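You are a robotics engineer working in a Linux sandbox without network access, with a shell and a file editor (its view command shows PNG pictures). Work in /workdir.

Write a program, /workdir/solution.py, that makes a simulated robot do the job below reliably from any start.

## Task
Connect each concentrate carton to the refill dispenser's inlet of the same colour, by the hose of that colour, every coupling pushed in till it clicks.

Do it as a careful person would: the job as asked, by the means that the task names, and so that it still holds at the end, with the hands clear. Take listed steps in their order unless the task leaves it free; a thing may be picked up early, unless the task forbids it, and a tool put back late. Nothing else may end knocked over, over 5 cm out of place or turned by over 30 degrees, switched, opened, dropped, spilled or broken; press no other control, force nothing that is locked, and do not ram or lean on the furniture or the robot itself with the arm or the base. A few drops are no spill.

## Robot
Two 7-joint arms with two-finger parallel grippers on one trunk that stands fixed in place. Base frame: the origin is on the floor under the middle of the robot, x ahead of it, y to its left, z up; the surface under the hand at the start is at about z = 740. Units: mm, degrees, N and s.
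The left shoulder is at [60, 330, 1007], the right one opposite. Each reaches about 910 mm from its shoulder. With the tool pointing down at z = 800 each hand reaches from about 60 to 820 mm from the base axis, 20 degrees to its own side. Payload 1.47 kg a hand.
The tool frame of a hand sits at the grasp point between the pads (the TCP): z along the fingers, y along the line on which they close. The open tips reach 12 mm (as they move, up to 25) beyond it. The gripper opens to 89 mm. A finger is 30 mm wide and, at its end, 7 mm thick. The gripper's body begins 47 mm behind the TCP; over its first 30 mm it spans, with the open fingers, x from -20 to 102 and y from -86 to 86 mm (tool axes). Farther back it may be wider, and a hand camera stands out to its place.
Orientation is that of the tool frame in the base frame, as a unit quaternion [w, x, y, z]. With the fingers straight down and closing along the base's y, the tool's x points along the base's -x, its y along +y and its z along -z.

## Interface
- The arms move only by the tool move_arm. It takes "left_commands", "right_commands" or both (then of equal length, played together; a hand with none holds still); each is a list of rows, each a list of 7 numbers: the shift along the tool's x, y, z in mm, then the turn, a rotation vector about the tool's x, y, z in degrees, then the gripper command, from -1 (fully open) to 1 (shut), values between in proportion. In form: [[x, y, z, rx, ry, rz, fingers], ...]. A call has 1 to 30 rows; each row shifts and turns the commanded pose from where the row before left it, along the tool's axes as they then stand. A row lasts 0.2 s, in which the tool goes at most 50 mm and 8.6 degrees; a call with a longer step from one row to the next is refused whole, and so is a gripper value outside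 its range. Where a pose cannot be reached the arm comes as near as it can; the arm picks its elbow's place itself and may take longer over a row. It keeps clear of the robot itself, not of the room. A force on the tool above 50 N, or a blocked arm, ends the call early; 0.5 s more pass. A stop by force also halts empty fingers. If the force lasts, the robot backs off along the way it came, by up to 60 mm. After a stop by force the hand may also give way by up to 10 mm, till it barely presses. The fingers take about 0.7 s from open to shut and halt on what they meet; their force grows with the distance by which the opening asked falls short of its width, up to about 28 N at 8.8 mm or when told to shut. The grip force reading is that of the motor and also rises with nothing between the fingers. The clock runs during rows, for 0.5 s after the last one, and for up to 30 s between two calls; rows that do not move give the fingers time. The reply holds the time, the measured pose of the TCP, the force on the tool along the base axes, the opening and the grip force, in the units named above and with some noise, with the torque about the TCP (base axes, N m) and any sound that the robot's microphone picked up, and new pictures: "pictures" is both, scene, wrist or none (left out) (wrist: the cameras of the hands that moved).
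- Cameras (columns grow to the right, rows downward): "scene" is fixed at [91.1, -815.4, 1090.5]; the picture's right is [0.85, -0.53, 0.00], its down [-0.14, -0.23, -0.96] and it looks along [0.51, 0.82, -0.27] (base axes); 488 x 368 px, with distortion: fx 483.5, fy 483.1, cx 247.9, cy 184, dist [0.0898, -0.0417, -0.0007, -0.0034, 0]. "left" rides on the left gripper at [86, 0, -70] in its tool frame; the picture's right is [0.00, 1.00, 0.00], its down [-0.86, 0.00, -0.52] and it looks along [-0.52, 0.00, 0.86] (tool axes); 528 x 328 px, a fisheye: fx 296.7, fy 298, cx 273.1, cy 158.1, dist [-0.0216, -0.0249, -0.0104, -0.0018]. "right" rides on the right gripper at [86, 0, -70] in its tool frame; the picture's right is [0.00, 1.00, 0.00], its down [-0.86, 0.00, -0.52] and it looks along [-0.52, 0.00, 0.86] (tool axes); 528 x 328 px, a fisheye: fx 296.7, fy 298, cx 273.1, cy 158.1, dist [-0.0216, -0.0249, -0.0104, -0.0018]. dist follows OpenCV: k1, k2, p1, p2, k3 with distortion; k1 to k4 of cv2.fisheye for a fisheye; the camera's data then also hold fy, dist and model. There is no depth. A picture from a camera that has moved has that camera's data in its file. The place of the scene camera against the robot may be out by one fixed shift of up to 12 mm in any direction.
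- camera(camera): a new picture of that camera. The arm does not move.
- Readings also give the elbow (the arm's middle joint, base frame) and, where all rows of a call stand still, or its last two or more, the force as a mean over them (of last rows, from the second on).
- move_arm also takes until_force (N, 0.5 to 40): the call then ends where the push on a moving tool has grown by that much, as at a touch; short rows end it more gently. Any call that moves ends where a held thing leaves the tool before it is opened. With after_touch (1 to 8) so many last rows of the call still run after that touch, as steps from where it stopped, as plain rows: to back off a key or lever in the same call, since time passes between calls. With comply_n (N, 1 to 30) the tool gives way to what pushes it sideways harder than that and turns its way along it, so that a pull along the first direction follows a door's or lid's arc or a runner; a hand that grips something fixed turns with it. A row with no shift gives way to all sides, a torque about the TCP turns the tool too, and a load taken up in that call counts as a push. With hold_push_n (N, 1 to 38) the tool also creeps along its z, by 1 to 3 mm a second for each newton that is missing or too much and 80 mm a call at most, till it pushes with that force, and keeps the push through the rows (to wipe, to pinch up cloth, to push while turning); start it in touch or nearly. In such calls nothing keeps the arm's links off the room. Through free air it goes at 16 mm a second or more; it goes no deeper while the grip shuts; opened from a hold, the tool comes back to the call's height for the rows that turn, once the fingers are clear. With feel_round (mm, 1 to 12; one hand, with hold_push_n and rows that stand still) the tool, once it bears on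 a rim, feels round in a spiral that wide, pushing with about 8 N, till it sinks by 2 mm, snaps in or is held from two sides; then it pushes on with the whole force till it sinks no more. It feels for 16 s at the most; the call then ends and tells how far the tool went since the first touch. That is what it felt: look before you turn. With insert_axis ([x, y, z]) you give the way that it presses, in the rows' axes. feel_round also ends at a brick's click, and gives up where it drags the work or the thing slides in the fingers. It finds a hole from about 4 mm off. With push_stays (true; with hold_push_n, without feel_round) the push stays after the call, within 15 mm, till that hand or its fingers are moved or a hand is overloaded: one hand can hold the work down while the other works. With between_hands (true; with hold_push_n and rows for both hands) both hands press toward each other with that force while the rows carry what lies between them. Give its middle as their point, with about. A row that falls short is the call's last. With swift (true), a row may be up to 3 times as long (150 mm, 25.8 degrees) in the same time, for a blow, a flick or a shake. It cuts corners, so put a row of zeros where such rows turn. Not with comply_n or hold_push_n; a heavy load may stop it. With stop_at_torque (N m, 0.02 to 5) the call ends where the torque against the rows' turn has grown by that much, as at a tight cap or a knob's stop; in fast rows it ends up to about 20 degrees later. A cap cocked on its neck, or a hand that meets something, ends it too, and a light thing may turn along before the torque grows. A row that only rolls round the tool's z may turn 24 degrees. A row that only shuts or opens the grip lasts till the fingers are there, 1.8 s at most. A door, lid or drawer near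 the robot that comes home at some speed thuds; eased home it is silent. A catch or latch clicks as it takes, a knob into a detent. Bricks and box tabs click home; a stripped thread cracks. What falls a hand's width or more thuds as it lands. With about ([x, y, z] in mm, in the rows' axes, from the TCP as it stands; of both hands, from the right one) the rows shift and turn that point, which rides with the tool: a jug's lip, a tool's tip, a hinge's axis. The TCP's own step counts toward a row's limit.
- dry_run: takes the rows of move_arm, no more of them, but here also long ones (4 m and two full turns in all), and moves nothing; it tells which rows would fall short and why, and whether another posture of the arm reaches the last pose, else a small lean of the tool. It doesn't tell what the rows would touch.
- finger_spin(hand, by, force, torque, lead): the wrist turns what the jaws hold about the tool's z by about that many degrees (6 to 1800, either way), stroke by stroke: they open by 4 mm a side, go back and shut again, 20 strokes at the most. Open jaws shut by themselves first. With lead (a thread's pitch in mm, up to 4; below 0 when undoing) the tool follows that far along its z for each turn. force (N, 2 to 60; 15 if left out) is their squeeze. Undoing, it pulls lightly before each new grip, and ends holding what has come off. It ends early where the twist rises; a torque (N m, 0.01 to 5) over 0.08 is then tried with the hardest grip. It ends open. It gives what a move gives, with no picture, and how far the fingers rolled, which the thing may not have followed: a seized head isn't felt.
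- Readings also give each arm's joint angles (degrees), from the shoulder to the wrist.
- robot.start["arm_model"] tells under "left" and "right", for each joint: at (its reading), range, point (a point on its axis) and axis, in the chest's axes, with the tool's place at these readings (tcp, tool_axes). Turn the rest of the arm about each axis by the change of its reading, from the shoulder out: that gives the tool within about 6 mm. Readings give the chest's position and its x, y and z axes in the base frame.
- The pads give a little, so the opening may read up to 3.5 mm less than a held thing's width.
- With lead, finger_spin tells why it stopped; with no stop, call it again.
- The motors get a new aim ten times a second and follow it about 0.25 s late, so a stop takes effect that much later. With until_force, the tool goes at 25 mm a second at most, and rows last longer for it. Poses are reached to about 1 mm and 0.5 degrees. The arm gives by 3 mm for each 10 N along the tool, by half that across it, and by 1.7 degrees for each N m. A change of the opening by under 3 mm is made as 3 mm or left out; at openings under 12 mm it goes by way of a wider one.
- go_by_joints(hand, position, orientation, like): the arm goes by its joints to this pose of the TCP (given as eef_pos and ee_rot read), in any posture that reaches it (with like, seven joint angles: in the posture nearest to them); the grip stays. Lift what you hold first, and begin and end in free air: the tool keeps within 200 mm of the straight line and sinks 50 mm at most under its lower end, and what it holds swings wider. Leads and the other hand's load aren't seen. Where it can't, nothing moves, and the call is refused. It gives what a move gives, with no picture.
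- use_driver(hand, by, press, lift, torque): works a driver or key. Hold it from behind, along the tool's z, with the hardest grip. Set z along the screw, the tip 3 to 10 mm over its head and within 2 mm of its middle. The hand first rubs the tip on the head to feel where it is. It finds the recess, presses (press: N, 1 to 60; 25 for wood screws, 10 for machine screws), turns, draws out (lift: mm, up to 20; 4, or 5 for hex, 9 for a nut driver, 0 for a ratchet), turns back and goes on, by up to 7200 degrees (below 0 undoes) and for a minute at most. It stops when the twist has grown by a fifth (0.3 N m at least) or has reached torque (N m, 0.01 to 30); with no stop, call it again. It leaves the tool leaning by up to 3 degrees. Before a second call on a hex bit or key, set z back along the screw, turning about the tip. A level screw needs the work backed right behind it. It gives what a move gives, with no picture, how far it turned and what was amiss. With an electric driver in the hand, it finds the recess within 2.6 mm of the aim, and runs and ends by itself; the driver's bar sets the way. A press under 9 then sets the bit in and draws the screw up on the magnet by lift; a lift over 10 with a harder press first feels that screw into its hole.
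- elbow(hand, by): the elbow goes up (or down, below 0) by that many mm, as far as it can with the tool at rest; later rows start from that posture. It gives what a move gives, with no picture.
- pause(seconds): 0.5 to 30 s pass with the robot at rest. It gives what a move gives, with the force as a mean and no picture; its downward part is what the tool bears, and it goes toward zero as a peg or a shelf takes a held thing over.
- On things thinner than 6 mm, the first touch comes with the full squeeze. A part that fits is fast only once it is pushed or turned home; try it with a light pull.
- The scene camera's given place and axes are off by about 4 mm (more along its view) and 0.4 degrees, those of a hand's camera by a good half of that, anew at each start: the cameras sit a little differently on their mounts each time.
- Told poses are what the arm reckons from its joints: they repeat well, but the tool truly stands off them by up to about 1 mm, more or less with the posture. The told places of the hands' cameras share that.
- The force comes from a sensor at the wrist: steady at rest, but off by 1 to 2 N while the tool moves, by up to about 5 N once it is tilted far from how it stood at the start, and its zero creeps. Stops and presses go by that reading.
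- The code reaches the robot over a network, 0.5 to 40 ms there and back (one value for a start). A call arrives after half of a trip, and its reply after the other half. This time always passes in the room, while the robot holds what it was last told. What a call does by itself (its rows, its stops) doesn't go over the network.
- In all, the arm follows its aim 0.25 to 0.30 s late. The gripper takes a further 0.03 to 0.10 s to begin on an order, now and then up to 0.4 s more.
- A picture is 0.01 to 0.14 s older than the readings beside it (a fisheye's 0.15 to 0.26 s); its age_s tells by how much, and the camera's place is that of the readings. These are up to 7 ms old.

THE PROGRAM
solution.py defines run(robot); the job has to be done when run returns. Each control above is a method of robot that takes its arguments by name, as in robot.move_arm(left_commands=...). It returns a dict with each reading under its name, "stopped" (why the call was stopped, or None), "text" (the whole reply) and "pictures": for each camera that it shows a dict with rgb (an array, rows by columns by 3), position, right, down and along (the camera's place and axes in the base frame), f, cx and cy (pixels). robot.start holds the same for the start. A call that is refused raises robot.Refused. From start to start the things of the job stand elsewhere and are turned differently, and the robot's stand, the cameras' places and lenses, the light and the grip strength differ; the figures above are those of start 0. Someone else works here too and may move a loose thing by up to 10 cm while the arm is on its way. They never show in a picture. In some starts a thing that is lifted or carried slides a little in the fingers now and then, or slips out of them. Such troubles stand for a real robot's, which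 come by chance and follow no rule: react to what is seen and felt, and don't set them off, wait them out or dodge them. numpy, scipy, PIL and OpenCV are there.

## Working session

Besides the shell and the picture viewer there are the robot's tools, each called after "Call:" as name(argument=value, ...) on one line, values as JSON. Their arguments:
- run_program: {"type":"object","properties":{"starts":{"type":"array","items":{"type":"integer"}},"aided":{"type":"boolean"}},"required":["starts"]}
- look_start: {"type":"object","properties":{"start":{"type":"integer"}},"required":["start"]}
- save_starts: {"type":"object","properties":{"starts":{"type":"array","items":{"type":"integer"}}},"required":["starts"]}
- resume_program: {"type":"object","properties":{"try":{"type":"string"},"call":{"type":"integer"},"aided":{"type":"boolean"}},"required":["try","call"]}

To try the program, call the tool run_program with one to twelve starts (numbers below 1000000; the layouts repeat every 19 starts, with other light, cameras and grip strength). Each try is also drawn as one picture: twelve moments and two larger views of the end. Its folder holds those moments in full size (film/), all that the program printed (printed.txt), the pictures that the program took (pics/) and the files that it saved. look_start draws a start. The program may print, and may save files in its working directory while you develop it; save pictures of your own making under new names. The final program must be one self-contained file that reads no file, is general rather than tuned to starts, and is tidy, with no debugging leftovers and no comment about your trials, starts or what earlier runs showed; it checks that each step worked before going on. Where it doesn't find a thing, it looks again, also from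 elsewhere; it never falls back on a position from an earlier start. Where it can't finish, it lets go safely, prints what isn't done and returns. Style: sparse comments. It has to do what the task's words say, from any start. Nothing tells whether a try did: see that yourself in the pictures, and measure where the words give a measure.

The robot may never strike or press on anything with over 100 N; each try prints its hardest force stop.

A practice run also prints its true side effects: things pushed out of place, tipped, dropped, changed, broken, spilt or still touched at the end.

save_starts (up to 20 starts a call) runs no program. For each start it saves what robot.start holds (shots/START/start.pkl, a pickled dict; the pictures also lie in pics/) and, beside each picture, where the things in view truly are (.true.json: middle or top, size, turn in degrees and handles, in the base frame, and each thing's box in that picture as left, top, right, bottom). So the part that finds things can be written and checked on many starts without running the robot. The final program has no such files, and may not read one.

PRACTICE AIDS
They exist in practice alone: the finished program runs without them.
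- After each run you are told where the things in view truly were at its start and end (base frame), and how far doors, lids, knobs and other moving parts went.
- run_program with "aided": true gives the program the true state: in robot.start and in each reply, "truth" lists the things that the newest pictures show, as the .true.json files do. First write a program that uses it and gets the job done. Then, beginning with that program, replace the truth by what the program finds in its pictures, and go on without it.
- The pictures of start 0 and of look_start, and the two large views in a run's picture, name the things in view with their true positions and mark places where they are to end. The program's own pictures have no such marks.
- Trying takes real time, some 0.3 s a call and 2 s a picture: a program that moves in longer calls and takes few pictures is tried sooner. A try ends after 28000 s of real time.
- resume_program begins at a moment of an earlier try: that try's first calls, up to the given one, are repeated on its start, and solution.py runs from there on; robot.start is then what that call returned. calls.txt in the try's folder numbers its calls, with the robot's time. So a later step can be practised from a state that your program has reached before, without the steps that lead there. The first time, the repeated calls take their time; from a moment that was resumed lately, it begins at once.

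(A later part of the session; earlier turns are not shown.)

```bash
cd /workdir && cat src/e_scene.py ex/harness.py
```

```text
@dataclass
class Entry:
    """How the fingers get round a coupling: where along its line they land, and how far above the table."""
    cost: float
    along: float = 0.0
    lift: float = 0.0


class Scene:
    """What is known of the sockets and hoses, and where the fingers have room."""

    def __init__(self, table):
        self.table = table
        self.sockets, self.ends, self.views = [], [], []

    @property
    def face(self):
        return float(np.percentile([socket.centre[0] for socket in self.sockets], 65))

    @property
    def row_span(self):
        places = [socket.centre[1] for socket in self.sockets]
        return min(places), max(places)

    def sockets_of(self, colour):
        return sorted((socket for socket in self.sockets if socket.colour == colour), key=lambda s: -s.centre[1])

    def is_free(self, place):
        return all(np.linalg.norm(place - seated(socket).centre) > 22 for socket in self.sockets)

    def update(self, views):
        """Checks the filled sockets, and finds and follows the hoses."""
        self.views, self.ends = views, []
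        low, high = self.row_span
        area = (self.face - 380, low - 190), (self.face - 10, high + 230)
        for colour in COLOURS:
            known = [self.check_seat(socket) for socket in self.sockets_of(colour) if socket.filled]
            self.ends += find_ends(views, colour, self.table, area, [end for end in known if end], self.is_free)

    def check_seat(self, socket):
        end = seated(socket)
        near = nearest_views(self.views, end.centre)
        if near and coupling_scores(near, end, np.zeros((1, 3)))[0] < 0.25:
            hole = socket_scores(near, socket.centre + np.mgrid[-2:3:2, -2:3:2, -2:3:2].reshape(3, -1).T, socket.yaw)
            note("   seat doubtful", socket.colour, socket.centre, coupling_scores(near, end, np.zeros((1, 3)))[0], hole[socket.colour].max())  # dev
            if hole[socket.colour].max() > 0.7:
                socket.filled = socket.clicked = False
                return None
            seen = match_coupling(near, socket.colour, end.centre - [10, 0, 0], self.table, range(-45, 46, 15), 28.0)
            if seen.score > 0.5 and abs(seen.centre[2] - end.centre[2]) < 8:
                socket.centre[:2], socket.yaw = seen.at(BODY_HALF - 1)[:2], seen.yaw
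        return seated(socket)

    def row_front(self, *ys):
        """The least x of the row, cartons that stand forward included, between these places."""
        fronts = [socket.centre[0] - 40 * abs(socket.inward[1]) for socket in self.sockets
                  if min(ys) - 90 < socket.centre[1] < max(ys) + 90]
        return min(fronts + [self.face])

    def clears_row(self, pose):
        points = pose[0] + HAND_POINTS @ pose[1].T
        low = points[points[:, 2] < self.table + ROW_HEIGHT + 4]
        for socket in self.sockets:
            local = (low - socket.centre) @ axes(socket.yaw)
            if ((np.abs(local[:, 1]) < 50) & (local[:, 0] > -3)).any():
                return False
            if socket.filled and ((local > [-37, -11, -45]) & (local < [0, 11, 12])).all(axis=1).any():
                return False
        return True

    def beads(self, end):
        """Beads along all hoses: middles, radii, and which belong to this end."""
        points, radii, own = [], [], []
        for other in self.ends:
            line = resample(other.leg, 4 * len(other.leg) - 3)
            along = 20.0 - 2.5 * np.arange(len(line))
            points.append(line)
            radii.append(np.select([np.abs(along) < BODY_HALF - 3, along > -22], [BODY_SIDE / 2, 5.0], HOSE_RADIUS))
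            own.append(np.full(len(line), other is end))
        return np.vstack(points), np.concatenate(radii), np.concatenate(own)

    def entry(self, end, pose=None):
        """The freest way for the fingers to a coupling, with no other hose between them."""
        pose = pose or end
        points, radii, own = self.beads(end)
        kept = ~own | (np.linalg.norm(points - end.centre, axis=1) > 24)
        radii, own = radii[kept], own[kept]
        x, y, z = ((points[kept] - [*pose.centre[:2], self.table]) @ axes(pose.yaw)).T
        x, top = x + z * np.tan(np.radians(GRIP_TILT)), z + radii

        def within(back, front, inner, outer):
            depth = np.minimum(np.minimum(x - back, front - x), np.minimum(np.abs(y) - inner, outer - np.abs(y)))
            return np.clip((depth + radii + 1.0) / 4.0, 0, 1) * radii / 12.0

        gap, options = APPROACH_OPENING / 2, [Entry(np.inf)]
        for lift in (0.0, 5.0):
            floor = max(lift, pose.centre[2] - self.table - BODY_SIDE / 2)
            met = np.clip((top - floor - 1.5) / 3.0, 0, 1)
            shoulder = np.where(top > floor + 10, 14.0, FINGER_THICK)
            for along in np.arange(-70.0, 51.0, 5.0):
                if all(self.clears_row(grip_pose(pose, self.table, at, lift)) for at in (0.0, along)):
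                    landing = within(along - 21, along + 9, gap, gap + FINGER_THICK) @ met
                    trapped = within(along - 21, along + 9, -gap, gap - 2) @ (met * ~own)
                    swept = within(min(along, 0) - 21, max(along, 0) + 9, gap - 3, gap + shoulder) @ met
                    cost = 1.2 * landing + 3.0 * trapped + 0.4 * swept + 0.015 * abs(along) + 0.1 * lift
                    options.append(Entry(cost, along, lift))
        return min(options, key=lambda option: option.cost)

    def pinch_pose(self, end):
        """Where a coupling's hose lies clear enough to be pinched, near the coupling; or None."""
        points, radii, own = self.beads(end)
        options = []
        for k in range(6, min(len(end.leg) - 1, 20)):
            run, place = end.leg[k - 1] - end.leg[k + 1], end.leg[k]
            yaw = (np.degrees(np.arctan2(run[1], run[0])) + 90.0) % 180.0 - 90.0
            pose = np.r_[place[:2], max(place[2] - 5.0, self.table + 1.0) + FINGER_REACH + 0.5], tool_axes(yaw)
            local = np.abs((points[~own] - place) @ axes(yaw))[:, :2] - radii[~own, None]
            if self.clears_row(pose) and place[0] > self.face - 290:
                options.append((0.3 * (local < [18, 21]).all(axis=1).sum() + 0.1 * k + abs(yaw) / 90, k, pose))
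        return min(options)[2] if options else None


# ---- development harness ----
import pickle, time, traceback
LOG, NOTES, SCENES = [], [], []
class Spy:
    def __init__(s, robot):
        s._r = robot; s.start = robot.start; s.Refused = robot.Refused; LOG.append(('start', {}, robot.start))
    def __getattr__(s, name):
        f = getattr(s._r, name)
        def g(**kw):
            r = f(**kw); q = dict(r)
            if q.get('pictures'):
                q['pictures'] = {h: dict(p, rgb=cv2.imencode('.jpg', np.asarray(p['rgb']), [1, 97, cv2.IMWRITE_JPEG_SAMPLING_FACTOR, cv2.IMWRITE_JPEG_SAMPLING_FACTOR_444])[1]) for h, p in q['pictures'].items()}
            LOG.append((name, kw, q)); return r
        return g
_run = run
def run(robot):
    t = time.process_time()
    try:
        _run(Spy(robot))
    except Exception:
        print(traceback.format_exc()[-900:])
    finally:
        pickle.dump(LOG, open('log.pkl', 'wb')); pickle.dump(SCENES, open('scenes.pkl', 'wb'))
        open('notes.txt', 'w').write('\n'.join(NOTES) + '\ncpu %.0f calls %d\n' % (time.process_time() - t, len(LOG)))
def note(*a):
    with np.printoptions(precision=1, suppress=True, linewidth=300):
        NOTES.append(' '.join(str(x) for x in a).replace('np.float64', '').replace('array', ''))
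def keep(scene):
    X, Y = np.meshgrid(np.arange(scene.face + 15, scene.face - 330, -1.6), np.mean(scene.row_span) + np.arange(430, -390, -1.6), indexing='ij')
    P = np.stack([X, Y, X * 0 + 748], -1); best = np.full(X.shape, 1e9); im = np.zeros(X.shape + (3,))
    for v in scene.views:
        uv = v.project(P); d = np.linalg.norm(P - v.origin - [90, 0, 0], axis=-1) + 1e6 * (sample(v.clear, uv) < .99)
        m = d < best; im[m] = sample(v.rgb, uv)[m]; best = np.minimum(best, d)
    SCENES.append(dict(call=len(LOG), im=(255 * (im / 255) ** .75).astype(np.uint8), corner=(X[0, 0], Y[0, 0]), sockets=[dict(vars(s), centre=s.centre.copy()) for s in scene.sockets],
                       ends=[dict(vars(e), socket=scene.sockets.index(e.socket) if e.socket else None) for e in scene.ends]))
def describe(layout, plan):
    N = [c[:2] + str(k) for c in COLOURS for k in (1, 2)]
    ends, spots, seats, counts = (p[0] for p in schedule(layout, plan[None]))
    return '%.1f ' % plan_costs(layout, plan[None])[0] + ' '.join('%s%s%d' % (N[e], '~' if p >= 0 else '>', layout.park_ys[p] if p >= 0 else layout.sockets[s]) for e, p, s, c in zip(ends, spots, seats, counts) if c) \
        + ' | ' + ' '.join(N[a] + '/' + N[b] for a, b in np.argwhere(layout.over) if layout.movable[b] or layout.movable[b ^ 1]) + ' | ' + ' '.join('%s:%.1f' % (n, h) for n, h in zip(N, layout.hindrances) if h > .3)
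```

```bash
cd /workdir && cat src/f_job.py
```

```text
TABLE_HEIGHT, CARRY_HEIGHT, MOST_PUSH, MOST_ROUNDS = 740.0, 68.0, 42.0, 40


@dataclass
class Hold:
    """A coupling's middle and axes in the frame of the tool that holds it."""
    centre: np.ndarray
    frame: np.ndarray

    def pose(self, centre, yaw):
        """The tool's pose that sets the coupling level at this place."""
        tool = axes(yaw) @ self.frame.T
        return centre - tool @ self.centre, tool


USUAL_HOLD = Hold(-GRIP_OFFSET @ tool_axes(0, GRIP_TILT), tool_axes(0, GRIP_TILT).T)


@dataclass
class Record:
    """What has happened to one end of a hose."""
    place: np.ndarray = None
    parkings: int = 0
    misses: int = 0
    snags: tuple = ()


class Job:
    def __init__(self, robot):
        self.rig = Rig(robot)
        self.scene = Scene(TABLE_HEIGHT)
        self.grips = [(arm, posture) for posture in (ELBOW_OUT, ELBOW_IN) for arm in self.rig.arms]
        self.records = [Record() for _ in range(2 * len(COLOURS))]
        self.plan = None

    def find_row(self):
        """Calibrates the hand cameras and finds the sockets."""
        views, table = [], self.scene.table
        for arm in self.rig.arms:
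            arm.withdraw()
        for stands in (((410, 270, 215, 26), (410, 90, 215, 26), (350, 170, 250, -8)),
                       ((430, 380, 170, 30), (430, 170, 170, 30), (420, 20, 190, 30))):
            for arm in self.rig.arms:
                own = [arm.look_from(np.array([x, y * arm.side, table + z]), tool_axes(0, tilt)) for x, y, z, tilt in stands]
                if len(views) < 2 * len(stands):
                    arm.mount, arm.richness = calibrate_mount(own), measure_richness(own)
                    for view in own:
                        view.set_mount(arm.mount)
                        view.set_richness(arm.richness)
                views += own
                arm.withdraw()
            self.scene.sockets = find_sockets(views, table, (440, -560), (840, 560))
            note("sockets", [(s.colour[:2], s.centre[:2].round().tolist(), round(float(s.score), 2)) for s in self.scene.sockets])  # dev
            if len(self.scene.sockets) == len(self.records):
                break
        return bool(self.scene.sockets)

    def survey(self, aside=0.0):
        scene, views = self.scene, []
        for arm in self.rig.arms:
            for back, out, tilt in ((210, 270, -14), (100, 250, -8), (100, 80, -8), (210, 70, -14)):
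                position = [scene.face - back, np.mean(scene.row_span) + (out + aside) * arm.side, scene.table + 250]
                views.append(arm.look_from(np.array(position), tool_axes(0, tilt)))
            arm.withdraw()
        scene.update(views)
        note("survey", len(LOG), " ".join("%s(%d,%d,%d)%d/%.1f/%d" % (e.colour[:2], scene.face - e.centre[0], e.centre[1], e.centre[2] - 749, e.yaw, e.score, len(e.leg)) for e in scene.ends if not e.socket))  # dev
        keep(scene)  # dev

    def number_ends(self):
        """Ends and sockets by the planner's numbers, None where not seen; an end keeps its number between rounds."""
        ends, sockets = [], []
        for number, colour in enumerate(COLOURS):
            pair = sorted((end for end in self.scene.ends if end.colour == colour), key=lambda end: -end.centre[1])
            pair, seats = (pair + [None] * 2)[:2], (self.scene.sockets_of(colour) + [None] * 2)[:2]
            records = self.records[2 * number:2 * number + 2]
            pair = min(pair, pair[::-1], key=lambda order: sum(
                np.linalg.norm(end.centre - record.place) for end, record in zip(order, records)
                if end and record.place is not None))
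            if any(end and end.socket and end.socket is not seat for end, seat in zip(pair, seats)):
                seats.reverse()
            for end, record in zip(pair, records):
                record.place = end.centre if end else record.place
            ends, sockets = ends + pair, sockets + seats
        return ends, sockets

    def grip_set(self, pose):
        return sum(1 << k for k, (arm, posture) in enumerate(self.grips) if arm.strain(posture, pose) < 1)

    def lay_out(self, ends, sockets, spots):
        scene, count = self.scene, len(ends)

        def flat(points):
            return scene.face - points[..., 0] + 1j * points[..., 1]

        legs = np.array([flat(resample(end.leg, LEG_POINTS)) if end else np.full(LEG_POINTS, 900.0 + 0j) for end in ends])
        places = np.array([flat((ends[k] or ends[k ^ 1]).centre) if ends[k] or ends[k ^ 1] else 900.0 for k in range(count)])
        over = np.zeros((count, count), bool)
        for a, b in zip(*np.triu_indices(count, 1)):
            if ends[a] and ends[b] and a // 2 != b // 2:
                over[a, b], over[b, a] = lies_over(scene.views, ends[a], ends[b])
        plugged = np.array([bool(end and end.socket) for end in ends])
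        movable = np.array([bool(ends[k] and sockets[k] and sockets[k ^ 1]) for k in range(count)]) & ~plugged
        socket_ys = np.array([socket.centre[1] if socket else 0.0 for socket in sockets])
        goals, tolls = np.r_[socket_ys, spots[:, 1]], np.zeros((count, count + len(spots)))
        for toll, record in zip(tolls, self.records):
            toll[count:] = 0.6 * record.parkings ** 2
            for y in record.snags:
                toll += 2.0 * (np.abs(goals - y) < 30)
        return Layout(
            places, legs, over, plugged, movable, socket_ys, spots[:, 1],
            grips=np.array([self.grip_set(grip_pose(end, scene.table)) if end else 0 for end in ends]),
            socket_grips=np.array([self.grip_set(grip_pose(seated(s), scene.table)) if s else 0 for s in sockets]),
            park_grips=np.array([self.grip_set(USUAL_HOLD.pose(spot, 0.0)) for spot in spots]), tolls=tolls,
            hindrances=np.array([min(scene.entry(end).cost, 6.0) * 0.6 + 1.5 * record.misses if free else 0.0
                                 for end, record, free in zip(ends, self.records, movable)]))

    def ready_arm(self, way):
        """An arm, in a posture in which it can go this way; or None."""
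        strains = [max(arm.strain(posture, pose) for pose in way) + 0.03 * (posture is ELBOW_IN) for arm, posture in self.grips]
        for k in np.argsort(strains):
            arm, posture = self.grips[k]
            if strains[k] < 1.12:
                arm.withdraw(posture)
                if arm.reaches(way):
                    return arm
                note("   cannot reach", arm.name, posture[0], "%.2f" % strains[k])  # dev
                arm.withdraw()
        return None

    def take_step(self):
        """Plans the remaining moves and makes the first; false if there is none."""
        scene = self.scene
        ends, sockets = self.number_ends()
        low, high = scene.row_span
        spots = np.array([[scene.face - PARK_DEPTH, y, scene.table + BODY_SIDE / 2]
                          for y in np.linspace(low - 60, high + 90, 50)])
        layout = self.lay_out(ends, sockets, spots)
        for _ in range(6 if layout.movable.any() else 0):
            self.plan = best_plan(layout, self.plan)
            number, spot, seat = (part[0, 0] for part in schedule(layout, self.plan[None])[:3])
            note("plan", describe(layout, self.plan))  # dev
            end, record, socket = ends[number], self.records[number], sockets[seat] if spot < 0 else None
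            if scene.entry(end).cost > 5.0 - 2.0 * (record.misses % 4) and self.tug(end):
                record.misses = 0
                return True
            goal = seated(socket).centre if socket else spots[spot]
            grip, final = grip_pose(end, scene.table), USUAL_HOLD.pose(goal, 0.0)
            arm = self.ready_arm([(final[0] + [-50, 0, 100], final[1]), (grip[0] + UP * 90, grip[1]), grip,
                                  (final[0] + [-35, 0, 40], final[1]), final])
            if arm:
                note("--", len(LOG), arm.name, end.colour, end.centre, round(end.yaw), "plug" if socket else "park", goal)  # dev
                self.move_end(arm, end, record, socket, goal)
                self.plan[number, 0] = 2.0
                arm.withdraw()
                return True
            layout.tolls[number] += 20.0 * (np.abs(np.r_[layout.sockets, layout.park_ys] - goal[1]) < (35 if spot >= 0 else 1))
            layout.hindrances[number] += 1.0
        return False

    def move_end(self, arm, end, record, socket, goal):
        hold = self.pick_up(arm, end) if socket is None or self.ready_socket(arm, socket) else None
        if hold is None:
            note("FAILED pick")  # dev
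            record.misses += 1
        else:
            record.misses = 0
            start = arm.position + arm.tool @ hold.centre
            if socket:
                goal = socket.centre - (NOSE_TIP + 25.0) * socket.inward
            if not self.carry(arm, hold, start, goal, socket.yaw if socket else 0.0, 3.0 + 1.5 * len(record.snags)):
                note("FAILED carry")  # dev
                record.snags += (goal[1],)
                if arm.width > 15:
                    here = arm.position + arm.tool @ hold.centre
                    self.set_down(arm, hold, here + (start - here) * min(1.0, 60.0 / (np.linalg.norm(start - here) + 1)))
            elif socket is None:
                record.parkings += 1
                self.set_down(arm, hold, goal)
            elif not self.plug_in(arm, hold, socket) and arm.width > 15:
                note("FAILED plug")  # dev
                self.set_down(arm, hold, socket.centre - PARK_DEPTH * socket.inward)
            record.place = arm.position + arm.tool @ hold.centre
        self.let_go(arm)

    def measure_socket(self, arm, socket):
        position, tool = USUAL_HOLD.pose(socket.centre - NOSE_TIP * socket.inward, socket.yaw)
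        frame = axes(socket.yaw)
        arm.move((position + frame @ [-50, 0, 130], tool))
        views = [arm.look_from(position + frame @ offset, tool) for offset in ([-12, 45, 85], [-55, 0, 45], [-12, -45, 85])]
        seen = fit_socket(views, socket, self.scene.table)
        note("   socket", socket.colour, socket.centre, seen and (seen.centre, round(seen.yaw, 1), round(float(seen.score), 2)))  # dev
        if seen:
            socket.centre, socket.yaw = seen.centre, seen.yaw if abs(seen.yaw) > 2.5 else 0.0
        return seen is not None

    def seek_socket(self, arm, socket):
        """Looks from farther back for a socket that is not where it was."""
        scene = self.scene
        stand = np.array([scene.face - 230, socket.centre[1], scene.table + 190])
        views = [arm.look_from(stand + offset, tool_axes(0, 15)) for offset in ([0, 90, 0], [-20, 0, -30], [0, -90, 0])]
        corners = socket.centre[:2] - 130, socket.centre[:2] + [40, 130]
        found = [seen for yaw in range(-45, 46, 15) for seen in find_sockets(views, scene.table, *corners, yaw)
                 if seen.colour == socket.colour and all(np.linalg.norm(seen.centre - other.centre) > 25
                                                         for other in scene.sockets if other is not socket)]
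        if found:
            best = max(found, key=lambda seen: seen.score)
            socket.centre, socket.yaw = best.centre, best.yaw
        return bool(found)

    def back_up_carton(self, arm, socket):
        """Slides a carton that stands forward back to its rail, so that it can take the push."""
        position, tool = USUAL_HOLD.pose(socket.centre - 28.0 * socket.inward + UP * 16, socket.yaw)
        arm.opening = 0.0
        arm.move((position + UP * 75, tool), still=3)
        if arm.feel_to((position, tool)):
            goal = np.r_[self.scene.face - 16.0, position[1:]]
            arm.move((goal, tool_axes(0, GRIP_TILT)), step=2.5, until_force=14)
            socket.centre[0], socket.yaw = min(max(arm.position[0] + 19.0, socket.centre[0]), self.scene.face), 0.0
            arm.shift([-12.0, 0, 0])
        arm.shift([0, 0, 75.0])
        arm.grip(FULL_OPENING)

    def ready_socket(self, arm, socket):
        for attempt in range(3):
            if not (self.measure_socket(arm, socket) or self.seek_socket(arm, socket) and self.measure_socket(arm, socket)):
                return False
            if attempt == 2 or (socket.centre[0] > self.scene.face - 5 and abs(socket.yaw) < 4):
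                return True
            self.back_up_carton(arm, socket)

    def measure_coupling(self, arm, end):
        table = self.scene.table
        position, tool = grip_pose(end, table)
        arm.move((np.r_[arm.position[:2], max(arm.position[2], table + 160)], None), (position + UP * 135, tool))
        height = 70 if position[0] < self.scene.row_front(position[1]) - 110 else 100
        views = [arm.look_from(position + axes(end.yaw) @ offset, tool)
                 for offset in ([15, 0, 135], [-5, 45, height + 10], [-5, -45, height + 10], [-20, 0, height])]
        seen = match_coupling(views, end.colour, end.centre, table, end.yaw + np.arange(-20, 21, 10))
        note("   coupling", seen.centre, "ypr", np.array([seen.yaw, seen.pitch, seen.roll]), "%.2f" % seen.score)  # dev
        rise = seen.centre[2] - table - BODY_SIDE / 2
        if rise < 2.0 and abs(seen.pitch) < 7:
            sight = np.mean([view.origin for view in views], axis=0) - seen.centre
            seen.centre = seen.centre - sight * rise / sight[2]
        return seen if seen.score > 0.33 else None

    def pick_up(self, arm, end):
        """Grips a coupling by its body; returns the hold, or None."""
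        seen = self.measure_coupling(arm, end)
        entry = self.scene.entry(end, seen) if seen else Entry(np.inf)
        note("   entry", "%.1f" % entry.cost, entry.along, entry.lift)  # dev
        if not np.isfinite(entry.cost):
            return None
        position, tool = grip_pose(seen, self.scene.table, 0.0, entry.lift)
        landing = position + entry.along * heading(seen.yaw)
        above = landing - 65.0 * tool_axes(seen.yaw, GRIP_TILT)[:, 2]
        arm.opening = APPROACH_OPENING + 7.0 * abs(np.sin(np.radians(2 * seen.roll)))
        arm.move((np.r_[above[:2], arm.position[2]], tool), still=3)
        if not arm.feel_to((above, tool), (landing, tool), (position, tool), limit=5.0):
            rise = arm.position[2] - position[2] + 1.5
            if rise > 9 or not arm.feel_to((arm.position + UP * 1.5, tool), (position + UP * rise, tool), limit=5.0):
                return None
        else:
            arm.settle(position, tool, 0.8)
        arm.grip(0.0)
        if arm.width > 20.5 and arm.position[2] < position[2] + 3:
            arm.grip(APPROACH_OPENING + 2)
            arm.shift(UP * 6.0, still=1)
            arm.grip(0.0)
        if not 16.0 < arm.width < 20.5:
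            note("   width", arm.width)  # dev
            return None
        return Hold((seen.centre - arm.position) @ arm.tool * [1, 0, 1], USUAL_HOLD.frame)

    def carry(self, arm, hold, start, goal, yaw, most_pull):
        """Lifts the coupling over the other hoses to above a place; false if it snags or is lost."""
        scene = self.scene
        height, front = scene.table + CARRY_HEIGHT, scene.row_front(start[1], goal[1]) - 52.0
        back = [min(front - start[0], 0.0), 0.0, 0.0]
        way = [(arm.position + UP * 8 + back, arm.tool), (arm.position + back + UP * (height - start[2]), arm.tool),
               hold.pose(np.array([min(goal[0], front), goal[1], height]), yaw), hold.pose(np.r_[goal[:2], height], yaw)]
        rest = arm.force
        for pose in way:
            for _ in range(4):
                if np.linalg.norm(arm.position - pose[0]) < 2 or arm.feel_to(pose, limit=most_pull + 2.0):
                    break
                arm.play([], still=3)
                if np.linalg.norm(arm.force - rest) > most_pull or arm.width < 15:
                    return False
            else:
                return False
        return arm.width > 15

    def set_down(self, arm, hold, place):
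        """Lays the held coupling on the table, turned as it is."""
        scene = self.scene
        ahead = arm.tool @ hold.frame[:, 0]
        place = np.array([min(place[0], scene.row_front(place[1]) - 75.0), place[1], scene.table + BODY_SIDE / 2 + 0.5])
        position, tool = hold.pose(place, np.degrees(np.arctan2(ahead[1], ahead[0])))
        arm.feel_to((np.r_[position[:2], arm.position[2]], tool), limit=10.0)
        arm.feel_to((position + UP * 12, tool), limit=6.0)
        arm.move((position, tool), step=2.0, until_force=4)

    def press_home(self, arm, socket, at_face):
        """Pushes the held coupling on till it clicks or goes no farther; returns how deep its nose is."""
        inward, rest, touch = socket.inward, arm.force, None
        for _ in range(30):
            force = arm.force - rest
            push, depth = -force @ inward, (arm.position - at_face) @ inward
            if touch is None and push > 3:
                touch = depth
            entered = touch is not None and (depth > 5.5 or depth - touch > 2.5)
            if push > MOST_PUSH or depth > 19 or (push > 13 and not entered):
                note("   no click: push %.0f depth %.1f touch %s" % (push, depth, touch), force)  # dev
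                break
            give = 0.08 * (force + push * inward) if entered else 0.0
            arm.shift((2.5 if touch is None else 1.8 if push < 30 else 1.0) * inward + give, still=2)
            if any(word in str(self.rig.state.get("heard")) for word in ("snap", "click")):
                note("   heard", self.rig.state["heard"], "push %.0f touch %.1f depth %.1f" % (push, touch or 0, (arm.position - at_face) @ inward), force)  # dev
                socket.filled = socket.clicked = True
                break
        for _ in range(4):
            force = arm.force - rest
            if np.linalg.norm(force) > 4:
                arm.shift(force * 0.13, still=2)
        return (arm.position - at_face) @ inward

    def plug_in(self, arm, hold, socket):
        """Brings the held coupling into its socket; true if it is left there."""
        inward = socket.inward
        arm.play([], still=2)
        held = Coupling(socket.colour, arm.position + arm.tool @ hold.centre, socket.yaw)
        rise, pitch = slip_in_hand(arm.look(), held)
        note("   in hand", hold.centre - USUAL_HOLD.centre, rise, pitch)  # dev
        holds = [hold, hold]
        if abs(rise) > 2.0 or abs(pitch) > 9:
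            holds[0] = Hold(hold.centre + rise * hold.frame[:, 2], hold.frame @ axes(0, pitch if abs(pitch) > 9 else 0))
        for hold, search in zip(holds[:1] + holds, (0, 4, 7)):
            at_face, tool = hold.pose(socket.centre - NOSE_TIP * inward, socket.yaw)
            before = at_face - 6.0 * inward
            if not arm.feel_to((np.r_[before[:2] - 4.0 * inward[:2], arm.position[2]], tool), (before, tool), limit=8.0):
                arm.shift(-6.0 * inward)
                continue
            arm.play([], still=2)
            arm.settle(before, tool)
            if arm.width < 15:
                return False
            if search:
                arm.shift(4.0 * inward)
                arm.play([], still=5, hold_push_n=8, feel_round=search, insert_axis=(arm.tool.T @ inward).tolist())
                note("   felt", arm.position - at_face, self.rig.state.get("heard"))  # dev
                arm.shift(-1.0 * inward, still=3)
            depth = self.press_home(arm, socket, at_face)
            if socket.clicked or depth > 7:
                socket.filled = True
                self.finish_seating(arm, socket, at_face + depth * inward)
                return True
            arm.feel_to((arm.position - (depth + 6.0) * inward, tool), limit=20.0)
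        return False

    def finish_seating(self, arm, socket, position):
        """Grips a coupling that is part way in anew, farther back and in line with the hole, and pushes again."""
        at_face, tool = USUAL_HOLD.pose(socket.centre - NOSE_TIP * socket.inward, socket.yaw)
        for back in (3.0, 6.0, 9.0):
            if not socket.clicked:
                arm.grip(APPROACH_OPENING)
                arm.feel_to((at_face + (min((position - at_face) @ socket.inward, 12.0) - back) * socket.inward, tool))
                arm.grip(0.0)
                if arm.width < 15:
                    socket.filled = False
                    return
                self.press_home(arm, socket, at_face - back * socket.inward)

    def tug(self, end):
        """Pinches the hose behind a coupling that can't be gripped, and draws it out into the open."""
        pose = self.scene.pinch_pose(end)
        if pose is None:
            return False
        position, tool = pose
        points, _, own = self.scene.beads(end)
        pulls = [70.0 * heading(yaw) for yaw in range(120, 241, 15)]
        pull = max(pulls, key=lambda pull: min(np.linalg.norm((points[~own] - end.centre - pull)[:, :2], axis=1).min(), 45.0))
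        arm = self.ready_arm([(position + UP * 130, tool), pose, (position + pull, tool)])
        if arm is None:
            return False
        note("-- tug", len(LOG), arm.name, end.colour, end.centre, position, pull)  # dev
        arm.opening = APPROACH_OPENING - 6
        arm.move((position + UP * 130, tool), (position + UP * 70, tool), still=3)
        arm.feel_to(pose, limit=5.0)
        arm.grip(0.0)
        if 2.5 < arm.width < 12:
            arm.feel_to((arm.position + UP * 5, tool), (arm.position + UP * 5 + pull, tool))
        self.let_go(arm)
        arm.withdraw()
        return True

    def let_go(self, arm):
        if arm.opening < APPROACH_OPENING:
            arm.grip(APPROACH_OPENING)
        arm.shift(-60.0 * arm.tool[:, 2], step=12.0)

    def work(self):
        if not self.find_row():
            return
        idle = 0
        for _ in range(MOST_ROUNDS):
            self.survey(60.0 * idle)
            if all(socket.filled for socket in self.scene.sockets) or idle > 2:
                break
            idle = 0 if self.take_step() else idle + 1

    def report(self):
        for colour in COLOURS:
            missing = 2 - sum(socket.clicked for socket in self.scene.sockets_of(colour))
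            if missing:
                print(f"Not done: {missing} of the {colour} hose's two couplings not clicked in.")


def run(robot):
    job = Job(robot)
    job.work()
    job.report()
```

Call:
run_program(starts=[0,7], aided=true)

```text
start 0: the program ran to its end; ended at 1722 s after 1167 calls; force stops 0; side effects: none; picture: runs/012_start0/film.png
truly, at the start (base frame, mm): purple hose middle [404.0, 88.0, 744.0]; purple hose coupling middle [537.0, 134.0, 749.0], turned -88.0 degrees; purple hose coupling middle [542.0, 55.0, 749.0], turned -87.0 degrees; blue hose middle [334.0, 189.0, 745.0]; blue hose coupling middle [481.0, 180.0, 749.0], turned -110.0 degrees; blue hose coupling middle [424.0, 69.0, 750.0], turned -128.0 degrees; pink hose middle [435.0, -50.0, 744.0]; pink hose coupling middle [574.0, -26.0, 749.0], turned -97.0 degrees; pink hose coupling middle [564.0, -105.0, 749.0], turned -97.0 degrees; green hose middle [386.0, -344.0, 744.0]; green hose coupling middle [526.0, -369.0, 749.0], turned -84.0 degrees; green hose coupling middle [517.0, -289.0, 749.0], turned -84.0 degrees; yellow hose middle [455.0, -221.0, 744.0]; yellow hose coupling middle [594.0, -245.0, 749.0], turned -83.0 degrees; yellow hose coupling middle [585.0, -166.0, 749.0], turned -83.0 degrees; dish liquid carton middle [732.0, -355.0, 790.0], turned -90.0 degrees
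truly, at the end (base frame, mm): purple hose middle [523.0, 90.0, 765.0]; purple hose coupling middle [639.0, 235.0, 780.0], turned -89.0 degrees; purple hose coupling middle [639.0, -64.0, 780.0], turned -91.0 degrees; blue hose middle [520.0, -1.0, 765.0]; blue hose coupling middle [639.0, 144.0, 780.0], turned -88.0 degrees; blue hose coupling middle [639.0, -144.0, 780.0], turned -92.0 degrees; pink hose middle [509.0, -18.0, 761.0]; pink hose coupling middle [638.0, 49.0, 780.0], turned -87.0 degrees; pink hose coupling middle [639.0, -25.0, 780.0], turned -89.0 degrees; green hose middle [507.0, -187.0, 761.0]; green hose coupling middle [639.0, -265.0, 780.0], turned -91.0 degrees; green hose coupling middle [639.0, -105.0, 780.0], turned -90.0 degrees; yellow hose middle [507.0, -265.0, 760.0]; yellow hose coupling middle [639.0, -355.0, 780.0], turned -90.0 degrees; yellow hose coupling middle [638.0, -185.0, 780.0], turned -90.0 degrees; sweeper wheel middle [641.0, 582.0, 770.0], turned -90.0 degrees

start 7: the program ran to its end; ended at 2946 s after 1953 calls; force stops 0; side effects: none; picture: runs/012_start7/film.png
truly, at the start (base frame, mm): purple hose middle [479.0, 92.0, 746.0]; purple hose coupling middle [612.0, 125.0, 749.0], turned -91.0 degrees; purple hose coupling middle [615.0, 69.0, 749.0], turned -84.0 degrees; blue hose middle [505.0, 268.0, 744.0]; blue hose coupling middle [635.0, 324.0, 749.0], turned -83.0 degrees; blue hose coupling middle [644.0, 245.0, 749.0], turned -83.0 degrees; pink hose middle [488.0, 66.0, 746.0]; pink hose coupling middle [634.0, 88.0, 749.0], turned -93.0 degrees; pink hose coupling middle [611.0, 30.0, 749.0], turned -87.0 degrees; green hose middle [473.0, -215.0, 744.0]; green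 hose coupling middle [582.0, -305.0, 749.0], turned -113.0 degrees; green hose coupling middle [614.0, -231.0, 749.0], turned -113.0 degrees; yellow hose middle [503.0, -43.0, 744.0]; yellow hose coupling middle [608.0, -137.0, 749.0], turned -118.0 degrees; yellow hose coupling middle [639.0, -72.0, 749.0], turned -116.0 degrees
truly, at the end (base frame, mm): purple hose middle [538.0, 337.0, 751.0]; purple hose coupling middle [688.0, 335.0, 780.0], turned -91.0 degrees; purple hose coupling middle [642.0, 253.0, 749.0], turned -111.0 degrees; blue hose middle [535.0, 272.0, 754.0]; blue hose coupling middle [689.0, 245.0, 780.0], turned -91.0 degrees; blue hose coupling middle [603.0, 162.0, 749.0], turned -128.0 degrees; pink hose middle [555.0, 112.0, 760.0]; pink hose coupling middle [689.0, 155.0, 780.0], turned -90.0 degrees; pink hose coupling middle [688.0, 75.0, 780.0], turned -90.0 degrees; green hose middle [556.0, -84.0, 759.0]; green hose coupling middle [688.0, -165.0, 780.0], turned -90.0 degrees; green hose coupling middle [688.0, -5.0, 780.0], turned -89.0 degrees; yellow hose middle [557.0, -169.0, 761.0]; yellow hose coupling middle [689.0, -255.0, 780.0], turned -90.0 degrees; yellow hose coupling middle [688.0, -85.0, 780.0], turned -89.0 degrees
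Not done: 1 of the purple hose's two couplings not clicked in.
Not done: 1 of the blue hose's two couplings not clicked in.
```

```bash
cd /workdir && cat runs/012_start0/notes.txt | cut -c1-330
```

```text
   posture right [-123.   54.  131.  130.  -38.   91. -158.]
   posture refused left [  56.  -52.  -48.  130.  -36.   90. -159.]
   posture left [-123.   54.  131.  130.  -37.   91. -158.]
sockets [('pi', [650.0, 55.0], 1.0), ('pi', [650.0, -26.0], 1.0), ('pu', [650.0, -65.0], 1.0), ('pu', [650.0, 235.0], 1.0), ('bl', [650.0, 145.0], 0.99), ('bl', [650.0, -143.0], 0.99), ('gr', [650.0, -104.0], 0.98), ('gr', [650.0, -263.0], 0.95), ('ye', [650.0, -353.0], 1.0), ('ye', [650.0, -185.0], 0.94)]
   posture right [-123.   54.  131.  130.  -37.   91. -158.]
   posture left [-123.   54.  131.  130.  -38.   91. -158.]
survey 40 pi(77,-25,-1)-6/1.0/30 pi(87,-105,0)-7/1.0/30 pu(115,134,2)1/1.0/30 pu(109,55,0)2/1.0/30 bl(171,181,1)-19/1.0/30 bl(227,71,0)-39/1.0/30 gr(128,-369,0)4/1.0/30 gr(136,-290,0)6/0.9/30 ye(59,-246,1)5/1.0/30 ye(67,-166,0)6/0.9/30
plan 5.9 bl1~249 pi1~23 pi2>-26 gr1>-104 gr2~-397 ye2>-353 ye1>-185 pu1~189 bl1>145 pu2>-65 gr2>-263 bl2>-143 pi1>55 pu1>235 | bl2/pu1 | 
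-- 41 left blue [478.9 181.5 750.5] -20 park [555.  249.7 749. ]
   coupling [478.6 181.7 749.6] ypr [-19.6   1.4   1.2] 0.98
   entry 0.0 0.0 0.0
   posture left [-123.   54.  131.  130.  -37.   91. -158.]
   posture right [-123.   54.  131.  130.  -37.   91. -158.]
   posture left [-123.   54.  131.  130.  -38.   91. -158.]
survey 84 pi(78,-25,0)-6/1.0/30 pi(87,-105,0)-7/1.0/30 pu(109,55,0)2/1.0/30 pu(115,134,2)1/1.0/30 bl(95,249,2)-2/1.0/30 bl(227,64,1)-52/1.0/30 gr(128,-369,0)5/1.0/30 gr(136,-290,0)6/0.9/30 ye(59,-246,1)6/1.0/30 ye(67,-166,0)6/0.9/30
plan 6.6 bl1~249 pi1~23 pi2>-26 gr1>-104 gr2~-397 ye2>-353 ye1>-185 pu1~189 bl1>145 pu2>-65 gr2>-263 bl2>-143 pi1>55 pu1>235 | bl2/pu1 | 
-- 85 left blue [554.7 249.1 751.1] -3 park [555.  249.7 749. ]
   coupling [554.1 249.3 750.4] ypr [-2.2  2.5  6. ] 0.99
   entry 0.0 0.0 0.0
   posture left [-124.   53.  132.  131.  -37.   91. -158.]
   posture right [-123.   54.  131.  130.  -37.   91. -158.]
   posture left [-123.   54.  131.  130.  -37.   91. -158.]
survey 127 pi(78,-25,0)-6/1.0/30 pi(88,-105,0)-7/1.0/30 pu(109,55,0)2/1.0/30 pu(115,134,2)1/1.0/30 bl(95,249,2)-2/1.0/30 bl(226,65,0)-53/1.0/30 gr(128,-370,0)4/1.0/30 gr(136,-289,0)7/0.9/30 ye(58,-245,0)6/0.9/30 ye(67,-166,0)6/0.9/30
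plan 5.7 pu2~84 pi1~23 pu1~204 pi2>-26 gr1>-104 gr2~-397 bl1>145 pu1>235 ye2>-353 ye1>-185 gr2>-263 bl2>-143 pu2>-65 pi1>55 | bl2/pu1 | 
-- 128 left purple [540.6  55.2 749. ] 2 park [555.  84. 749.]
   coupling [539.5  54.9 749.7] ypr [ 2.1  2.  -0.2] 0.98
   entry 0.0 0.0 0.0
   posture left [-123.   54.  131.  130.  -38.   91. -158.]
   posture right [-123.   54.  131.  130.  -37.   91. -158.]
   posture left [-123.   54.  131.  130.  -38.   91. -158.]
survey 172 pi(78,-25,0)-6/1.0/30 pi(88,-105,0)-7/1.0/30 pu(115,134,2)1/1.0/30 pu(94,86,3)5/1.0/30 bl(96,248,2)-3/1.0/30 bl(224,68,1)-54/0.6/30 gr(128,-369,0)4/1.0/30 gr(136,-289,0)6/0.9/30 ye(58,-245,0)6/0.9/30 ye(67,-166,0)6/0.9/30
plan 7.7 pi1~23 pu1>235 pi2>-26 gr1>-104 gr2~-397 ye2>-353 ye1>-185 gr2>-263 bl2>-143 pu2>-65 bl1>145 pi1>55 | pu2/bl2 bl2/pu1 | bl2:0.6
-- 173 right pink [571.8 -25.3 748.7] -6 park [555.   23.8 749. ]
   coupling [571.7 -25.9 749.1] ypr [-6.1  1.4  0.3] 1.00
   entry 0.0 0.0 0.0
   posture right [-123.   54.  131.  130.  -38.   91. -158.]
   posture right [-123.   54.  131.  130.  -37.   91. -158.]
   posture left [-123.   54.  131.  130.  -37.   91. -158.]
survey 218 pi(94,24,0)2/1.0/30 pi(87,-105,0)-9/0.9/30 pu(115,134,2)1/1.0/30 pu(94,86,3)6/1.0/30 bl(96,248,2)-4/1.0/30 bl(224,68,0)-54/0.6/30 gr(128,-370,-1)5/1.0/30 gr(136,-289,0)6/0.9/30 ye(58,-245,0)6/0.9/30 ye(67,-166,0)7/0.9/30
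plan 7.0 pu1>235 pi2>-26 gr1>-104 gr2~-397 ye2>-353 ye1>-185 gr2>-263 bl2>-143 pu2>-65 bl1>145 pi1>55 | pu2/bl2 bl2/pu1 | bl2:0.6
-- 219 left purple [534.7 135.  751.9] 1 plug [638. 235. 780.]
   socket purple [650. 235. 780.] (([649.2, 235.5, 779.8]), (0.1), 1.0)
   coupling [535.2 135.1 749. ] ypr [1.7 2.3 0.9] 0.97
   entry 0.0 0.0 0.0
   in hand [ 0.2  0.  -0.3] -0.5 3.0
   heard snap push 25 touch 4.1 depth 14.9 [-25.3   3.2   6.6]
   posture left [-123.   54.  131.  130.  -37.   91. -158.]
   posture right [-123.   54.  131.  130.  -37.   91. -158.]
   posture left [-123.   54.  131.  130.  -37.   91. -158.]
survey 294 pi(94,24,0)2/1.0/30 pi(87,-105,0)-9/1.0/30 pu(31,63,0)-17/1.0/30 bl(165,124,2)-45/1.0/30 bl(97,247,0)-12/0.6/30 gr(128,-370,0)4/1.0/30 gr(136,-289,0)6/0.9/30 ye(58,-245,0)6/1.0/30 ye(67,-166,0)6/0.9/30
plan 5.3 pi2>-26 gr1>-104 gr2~-397 ye2>-353 ye1>-185 gr2>-263 bl2>-143 pu2>-65 bl1>145 pi1>55 | bl2/pu1 | bl1:1.6
-- 295 right pink [ 562.3 -105.2  748.6] -9 plug [638. -26. 780.]
   socket pink [650. -26. 780.] (([649.8, -25.7, 780.2]), (0.1), 1.0)
   coupling [ 562.4 -105.1  749.4] ypr [-9.2  2.7  1.3] 1.00
   entry 0.0 0.0 0.0
   in hand [-0.3 -0.   0. ] 0.5 2.0
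   heard snap push 17 touch 4.5 depth 13.2 [-17.2  -3.2   5.1]
   posture right [-123.   54.  131.  130.  -37.   91. -158.]
   posture right [-123.   54.  131.  130.  -37.   91. -158.]
   posture left [-123.   54.  131.  130.  -38.   91. -158.]
survey 362 pi(60,49,0)6/1.0/30 pu(30,63,1)-16/0.9/30 bl(165,124,2)-45/1.0/30 bl(97,247,0)-12/0.6/30 gr(128,-369,0)4/1.0/30 gr(136,-289,0)7/0.8/30 ye(57,-245,0)6/0.9/30 ye(68,-166,1)7/0.9/30
plan 5.8 gr1>-104 gr2~-397 ye2>-353 ye1>-185 gr2>-263 bl2>-143 pu2>-65 bl1>145 pi1>55 | bl2/pu1 | pu2:2.5 bl1:1.6
-- 363 right green [ 513.7 -289.9  748.6] 7 plug [ 638. -104.  780.]
   socket green [ 650. -104.  780.] (([ 649.3, -105.9,  779.5]), (-0.3), 1.0)
   coupling [ 514.5 -289.9  749.2] ypr [ 7.1  1.8 -1.6] 0.74
   entry 0.0 0.0 0.0
   in hand [-0.7 -0.   0.2] 0.25 2.0
   heard snap push 28 touch 4.0 depth 14.7 [-27.6  -4.6   7.2]
   posture right [-123.   54.  131.  130.  -37.   91. -158.]
   posture right [-123.   54.  131.  130.  -38.   91. -158.]
   posture left [-123.   54.  131.  130.  -38.   91. -158.]
survey 438 pi(60,49,0)6/1.0/30 pu(30,63,1)-16/0.9/30 bl(165,124,2)-45/1.0/30 bl(97,247,1)-12/0.6/30 gr(112,-362,0)-53/1.0/30 ye(53,-245,0)4/0.9/30 ye(65,-166,0)5/0.9/30
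plan 5.6 gr2~-397 ye2>-353 ye1>-185 gr2>-263 bl2>-143 pu2>-65 bl1>145 pi1>55 | bl2/pu1 gr2/ye1 gr2/ye2 | pu2:2.5 bl1:1.5
-- 439 right green [ 537.9 -362.8  748.5] -53 park [ 555.  -397.9  749. ]
   coupling [ 538.  -362.3  748.6] ypr [-53.9  -0.9  -0.7] 0.99
   entry 0.0 0.0 0.0
   posture right [-127.   50.  132.  131.  -35.   89. -161.]
   posture right [-123.   54.  131.  130.  -37.   91. -158.]
   posture left [-123.   54.  131.  130.  -37.   91. -158.]
survey 482 pi(60,49,0)6/1.0/30 pu(31,63,1)-17/0.9/30 bl(165,124,2)-45/1.0/30 bl(97,246,1)-13/0.5/30 gr(124,-360,0)-56/1.0/30 ye(54,-245,0)4/0.9/30 ye(65,-166,0)3/0.9/30
plan 5.8 ye2~-307 ye1>-185 gr2>-263 bl2>-143 bl1>145 ye2>-353 pu2>-65 pi1>55 | bl2/pu1 gr2/ye1 gr2/ye2 | pu2:2.5 bl1:1.5
-- 483 right yellow [ 595.9 -245.8  748.8] 5 park [ 555.  -307.5  749. ]
   coupling [ 595.6 -246.4  750.7] ypr [ 4.   2.8 -4.2] 0.98
   entry 0.0 0.0 0.0
   posture right [-123.   54.  131.  131.  -38.   91. -158.]
   posture right [-123.   54.  131.  130.  -37.   91. -158.]
   posture left [-123.   54.  131.  130.  -37.   91. -158.]
survey 526 pi(61,49,0)6/1.0/30 pu(30,63,0)-16/0.9/30 bl(165,124,2)-44/1.0/30 bl(97,247,0)-11/0.6/30 gr(163,-375,0)-67/1.0/30 ye(93,-308,0)-11/0.9/30 ye(62,-165,0)4/0.9/30
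plan 5.2 ye1>-185 gr2>-263 bl2>-143 bl1>145 ye2>-353 pu2>-65 pi1>55 | bl2/pu1 gr2/ye1 gr2/ye2 | pu2:2.5 bl1:1.6
-- 527 right yellow [ 587.7 -165.3  749.6] 5 plug [ 638. -185.  780.]
   socket yellow [ 650. -185.  780.] (([ 649.6, -186. ,  779.4]), (-0.3), 1.0)
   coupling [ 587.9 -165.4  750.1] ypr [ 5.   3.2 -1.1] 0.97
   entry 0.0 0.0 0.0
   in hand [0.5 0.  0.4] -0.5 3.0
   heard snap push 19 touch 4.5 depth 13.9 [-19.   -1.7   6. ]
   posture right [-123.   54.  131.  130.  -37.   91. -158.]
   posture right [-123.   54.  131.  130.  -38.   91. -158.]
   posture left [-123.   54.  131.  130.  -37.   91. -158.]
survey 595 pi(60,49,0)6/1.0/30 pu(30,63,0)-16/0.9/30 bl(165,124,2)-45/1.0/30 bl(97,247,0)-11/0.6/30 gr(156,-364,0)-71/1.0/30 ye(84,-316,0)-21/0.9/30
plan 4.9 gr2>-263 bl2>-143 ye2>-353 pu2>-65 bl1>145 pi1>55 | bl2/pu1 gr2/ye1 gr2/ye2 | pu2:2.5 bl1:1.6
-- 596 right green [ 493.4 -364.9  748.2] -72 plug [ 638. -263.  780.]
   socket green [ 650. -263.  780.] (([ 649.1, -266.1,  779.7]), (-0.2), 1.0)
   coupling [ 493.8 -364.3  748.7] ypr [-72.4  -2.4  -0.2] 0.99
   entry 0.0 0.0 0.0
   in hand [-0.1  0.  -0.1] 0.75 0.0
   heard snap push 31 touch 4.1 depth 15.5 [-30.8  -0.7   8.5]
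   posture right [-126.   51.  132.  131.  -35.   89. -160.]
   posture right [-123.   54.  131.  130.  -37.   91. -158.]
   posture left [-123.   54.  131.  130.  -38.   91. -158.]
survey 669 pi(60,49,0)6/1.0/30 pu(30,63,0)-16/0.9/30 bl(165,124,2)-44/1.0/30 bl(97,247,0)-12/0.6/30 ye(76,-322,-1)-25/0.9/30
plan 4.7 bl2>-143 bl1>145 ye2>-353 pu2>-65 pi1>55 | bl2/pu1 gr1/ye1 | pu2:2.5 bl1:1.6
-- 670 right blue [484.3 124.6 751.3] -45 plug [ 638. -143.  780.]
   socket blue [ 650. -143.  780.] (([ 649.8, -145.9,  779.4]), (-0.0), 1.0)
   coupling [483.6 124.  750. ] ypr [-45.2  -1.8  -0.1] 0.95
   entry 0.0 0.0 0.0
   in hand [-0.2 -0.   0.5] -0.25 2.0
   heard snap push 25 touch 3.7 depth 13.8 [-24.5  -4.1   6.1]
   posture right [-123.   54.  131.  130.  -37.   91. -158.]
   posture right [-123.   54.  131.  130.  -37.   91. -158.]
   posture left [-123.   54.  131.  130.  -37.   91. -158.]
survey 743 pi(58,50,0)7/1.0/30 pu(24,62,0)-23/0.9/30 bl(129,189,0)65/1.0/30 ye(76,-322,-1)-25/0.9/30
plan 1.7 bl1>145 ye2>-353 pu2>-65 pi1>55 | pu2/bl1 bl1/pi1 bl2/pi2 gr1/ye1 | pi1:0.4 pu2:3.6
-- 744 left blue [520.4 189.7 749.4] 66 plug [638. 145. 780.]
   socket blue [650. 145. 780.] (([649.5, 145.5, 779.8]), (-0.2), 1.0)
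   coupling [520.6 189.3 748.2] ypr [66.3  0.3  2.8] 0.99
   entry 0.0 0.0 0.0
   in hand [0.  0.  0.4] 0.0 5.0
   heard snap push 25 touch 3.9 depth 14.4 [-24.6   3.3   4.3]
   posture left [-123.   53.  131.  130.  -37.   91. -158.]
   posture right [-123.   54.  131.  130.  -37.   91. -158.]
   posture left [-123.   54.  131.  130.  -38.   91. -158.]
survey 816 pi(55,51,0)8/1.0/30 pu(24,65,2)-24/0.9/30 ye(76,-323,-1)-26/0.9/30
plan 1.5 ye2>-353 pu2>-65 pi1>55 | bl1/pi1 bl2/pi2 gr1/ye1 | pu2:3.6
-- 817 right yellow [ 573.  -323.3  747.6] -26 plug [ 638. -353.  780.]
   socket yellow [ 650. -353.  780.] (([ 648.4, -356. ,  779.9]), (-1.1), 1.0)
   coupling [ 572.5 -322.2  749.6] ypr [-26.1   1.1  -2.3] 0.99
   entry 0.0 0.0 0.0
   in hand [ 0.7 -0.   0.2] -0.25 0.0
   heard snap push 24 touch 4.2 depth 15.1 [-24.2  -1.3   6.5]
   posture right [-123.   54.  131.  130.  -38.   91. -158.]
   posture right [-123.   54.  131.  130.  -38.   91. -158.]
   posture left [-123.   54.  131.  130.  -37.   91. -158.]
survey 886 pi(54,52,0)10/1.0/30 pu(23,65,1)-24/0.9/30
plan 2.1 pi1~37 pu2>-65 pi1>55 | bl1/pi1 bl2/pi2 | pu2:3.6
-- 887 left pink [595.   52.1 749.2] 10 park [554.7  38.  749. ]
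   coupling [594.4  51.7 749.2] ypr [8.8 3.6 0.6] 0.98
   entry 0.2 0.0 0.0
   posture left [-123.   54.  131.  130.  -37.   91. -158.]
   posture right [-123.   54.  131.  130.  -37.   91. -158.]
   posture left [-123.   54.  131.  130.  -37.   91. -158.]
survey 931 pi(88,63,0)18/1.0/30 pu(24,68,2)-22/1.0/30
plan 3.8 pi1~37 pu2>-65 pi1>55 | bl1/pi1 bl2/pi2 | pu2:3.6
-- 932 left pink [561.3  64.  748.9] 19 park [554.7  38.  749. ]
   coupling [560.4  63.6 749.7] ypr [18.9  2.5  2.3] 0.98
   entry 0.1 0.0 0.0
   posture left [-123.   54.  131.  131.  -38.   91. -158.]
   posture right [-123.   54.  131.  130.  -37.   91. -158.]
   posture left [-123.   54.  131.  130.  -37.   91. -158.]
survey 976 pi(79,56,0)16/1.0/30 pu(25,71,3)-20/1.0/30
plan 3.8 pi1>55 pu2>-65 | bl1/pi1 bl2/pi2 | pu2:3.6
-- 977 left pink [569.9  56.8 748.4] 17 plug [638.  55. 780.]
   socket pink [650.  55. 780.] (([648.3,  54.9, 780.6]), (0.9), 1.0)
   coupling [569.3  56.8 748.9] ypr [16.8  2.4  0.5] 0.99
   entry 0.0 0.0 0.0
   in hand [0.  0.  0.5] -0.75 2.0
   heard snap push 20 touch 5.7 depth 15.5 [-19.8   2.7   4.8]
   posture left [-123.   54.  131.  131.  -38.   91. -158.]
   posture right [-123.   54.  131.  130.  -37.   91. -158.]
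   posture left [-123.   54.  131.  130.  -37.   91. -158.]
survey 1046 pu(25,70,2)-22/0.8/30
plan 6.9 pu2>-65 |  | pu2:3.6
-- tug 1047 left purple [624.   70.4 751. ] [587.3  85.9 774.4] [-35.  -60.6   0. ]
   posture left [-123.   54.  131.  130.  -37.   91. -158.]
   posture right [-123.   54.  131.  130.  -38.   91. -158.]
   posture left [-123.   54.  131.  130.  -37.   91. -158.]
   seat doubtful pink [648.3  54.9 780.6] 0.05337327579036355 0.12489018
survey 1076 pu(69,3,0)-39/0.9/30
plan 4.0 pu2>-65 | pi1/pu2 | pu2:0.3
-- 1077 right purple [579.7   3.2 749.5] -40 plug [638. -65. 780.]
   socket purple [650. -65. 780.] (([649.6, -66. , 779.5]), (-0.2), 1.0)
   coupling [578.3   2.8 750.6] ypr [-40.8  -6.3  -0.1] 0.92
   entry 0.4 5.0 0.0
   in hand [-0.3  0.   0.1] 0.75 -4.0
   no click: push 15 depth 2.7 touch 2.5029145419267707 [-14.6  -4.3   4.8]
   stop 1120 right [618.  -65.4 801.6] [-8.5  0.5  2.4] stopped in row 5 (right hand): it sank and bears again, or is held fro
   felt [7.7 0.6 1.5] None
   heard snap push 35 touch 7.7 depth 16.6 [-35.3  -3.8   3.6]
   posture right [-123.   54.  131.  130.  -37.   91. -158.]
   posture right [-123.   54.  131.  130.  -38.   91. -158.]
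   posture left [-123.   54.  131.  130.  -37.   91. -158.]
survey 1167 
cpu 145 calls 1167
```

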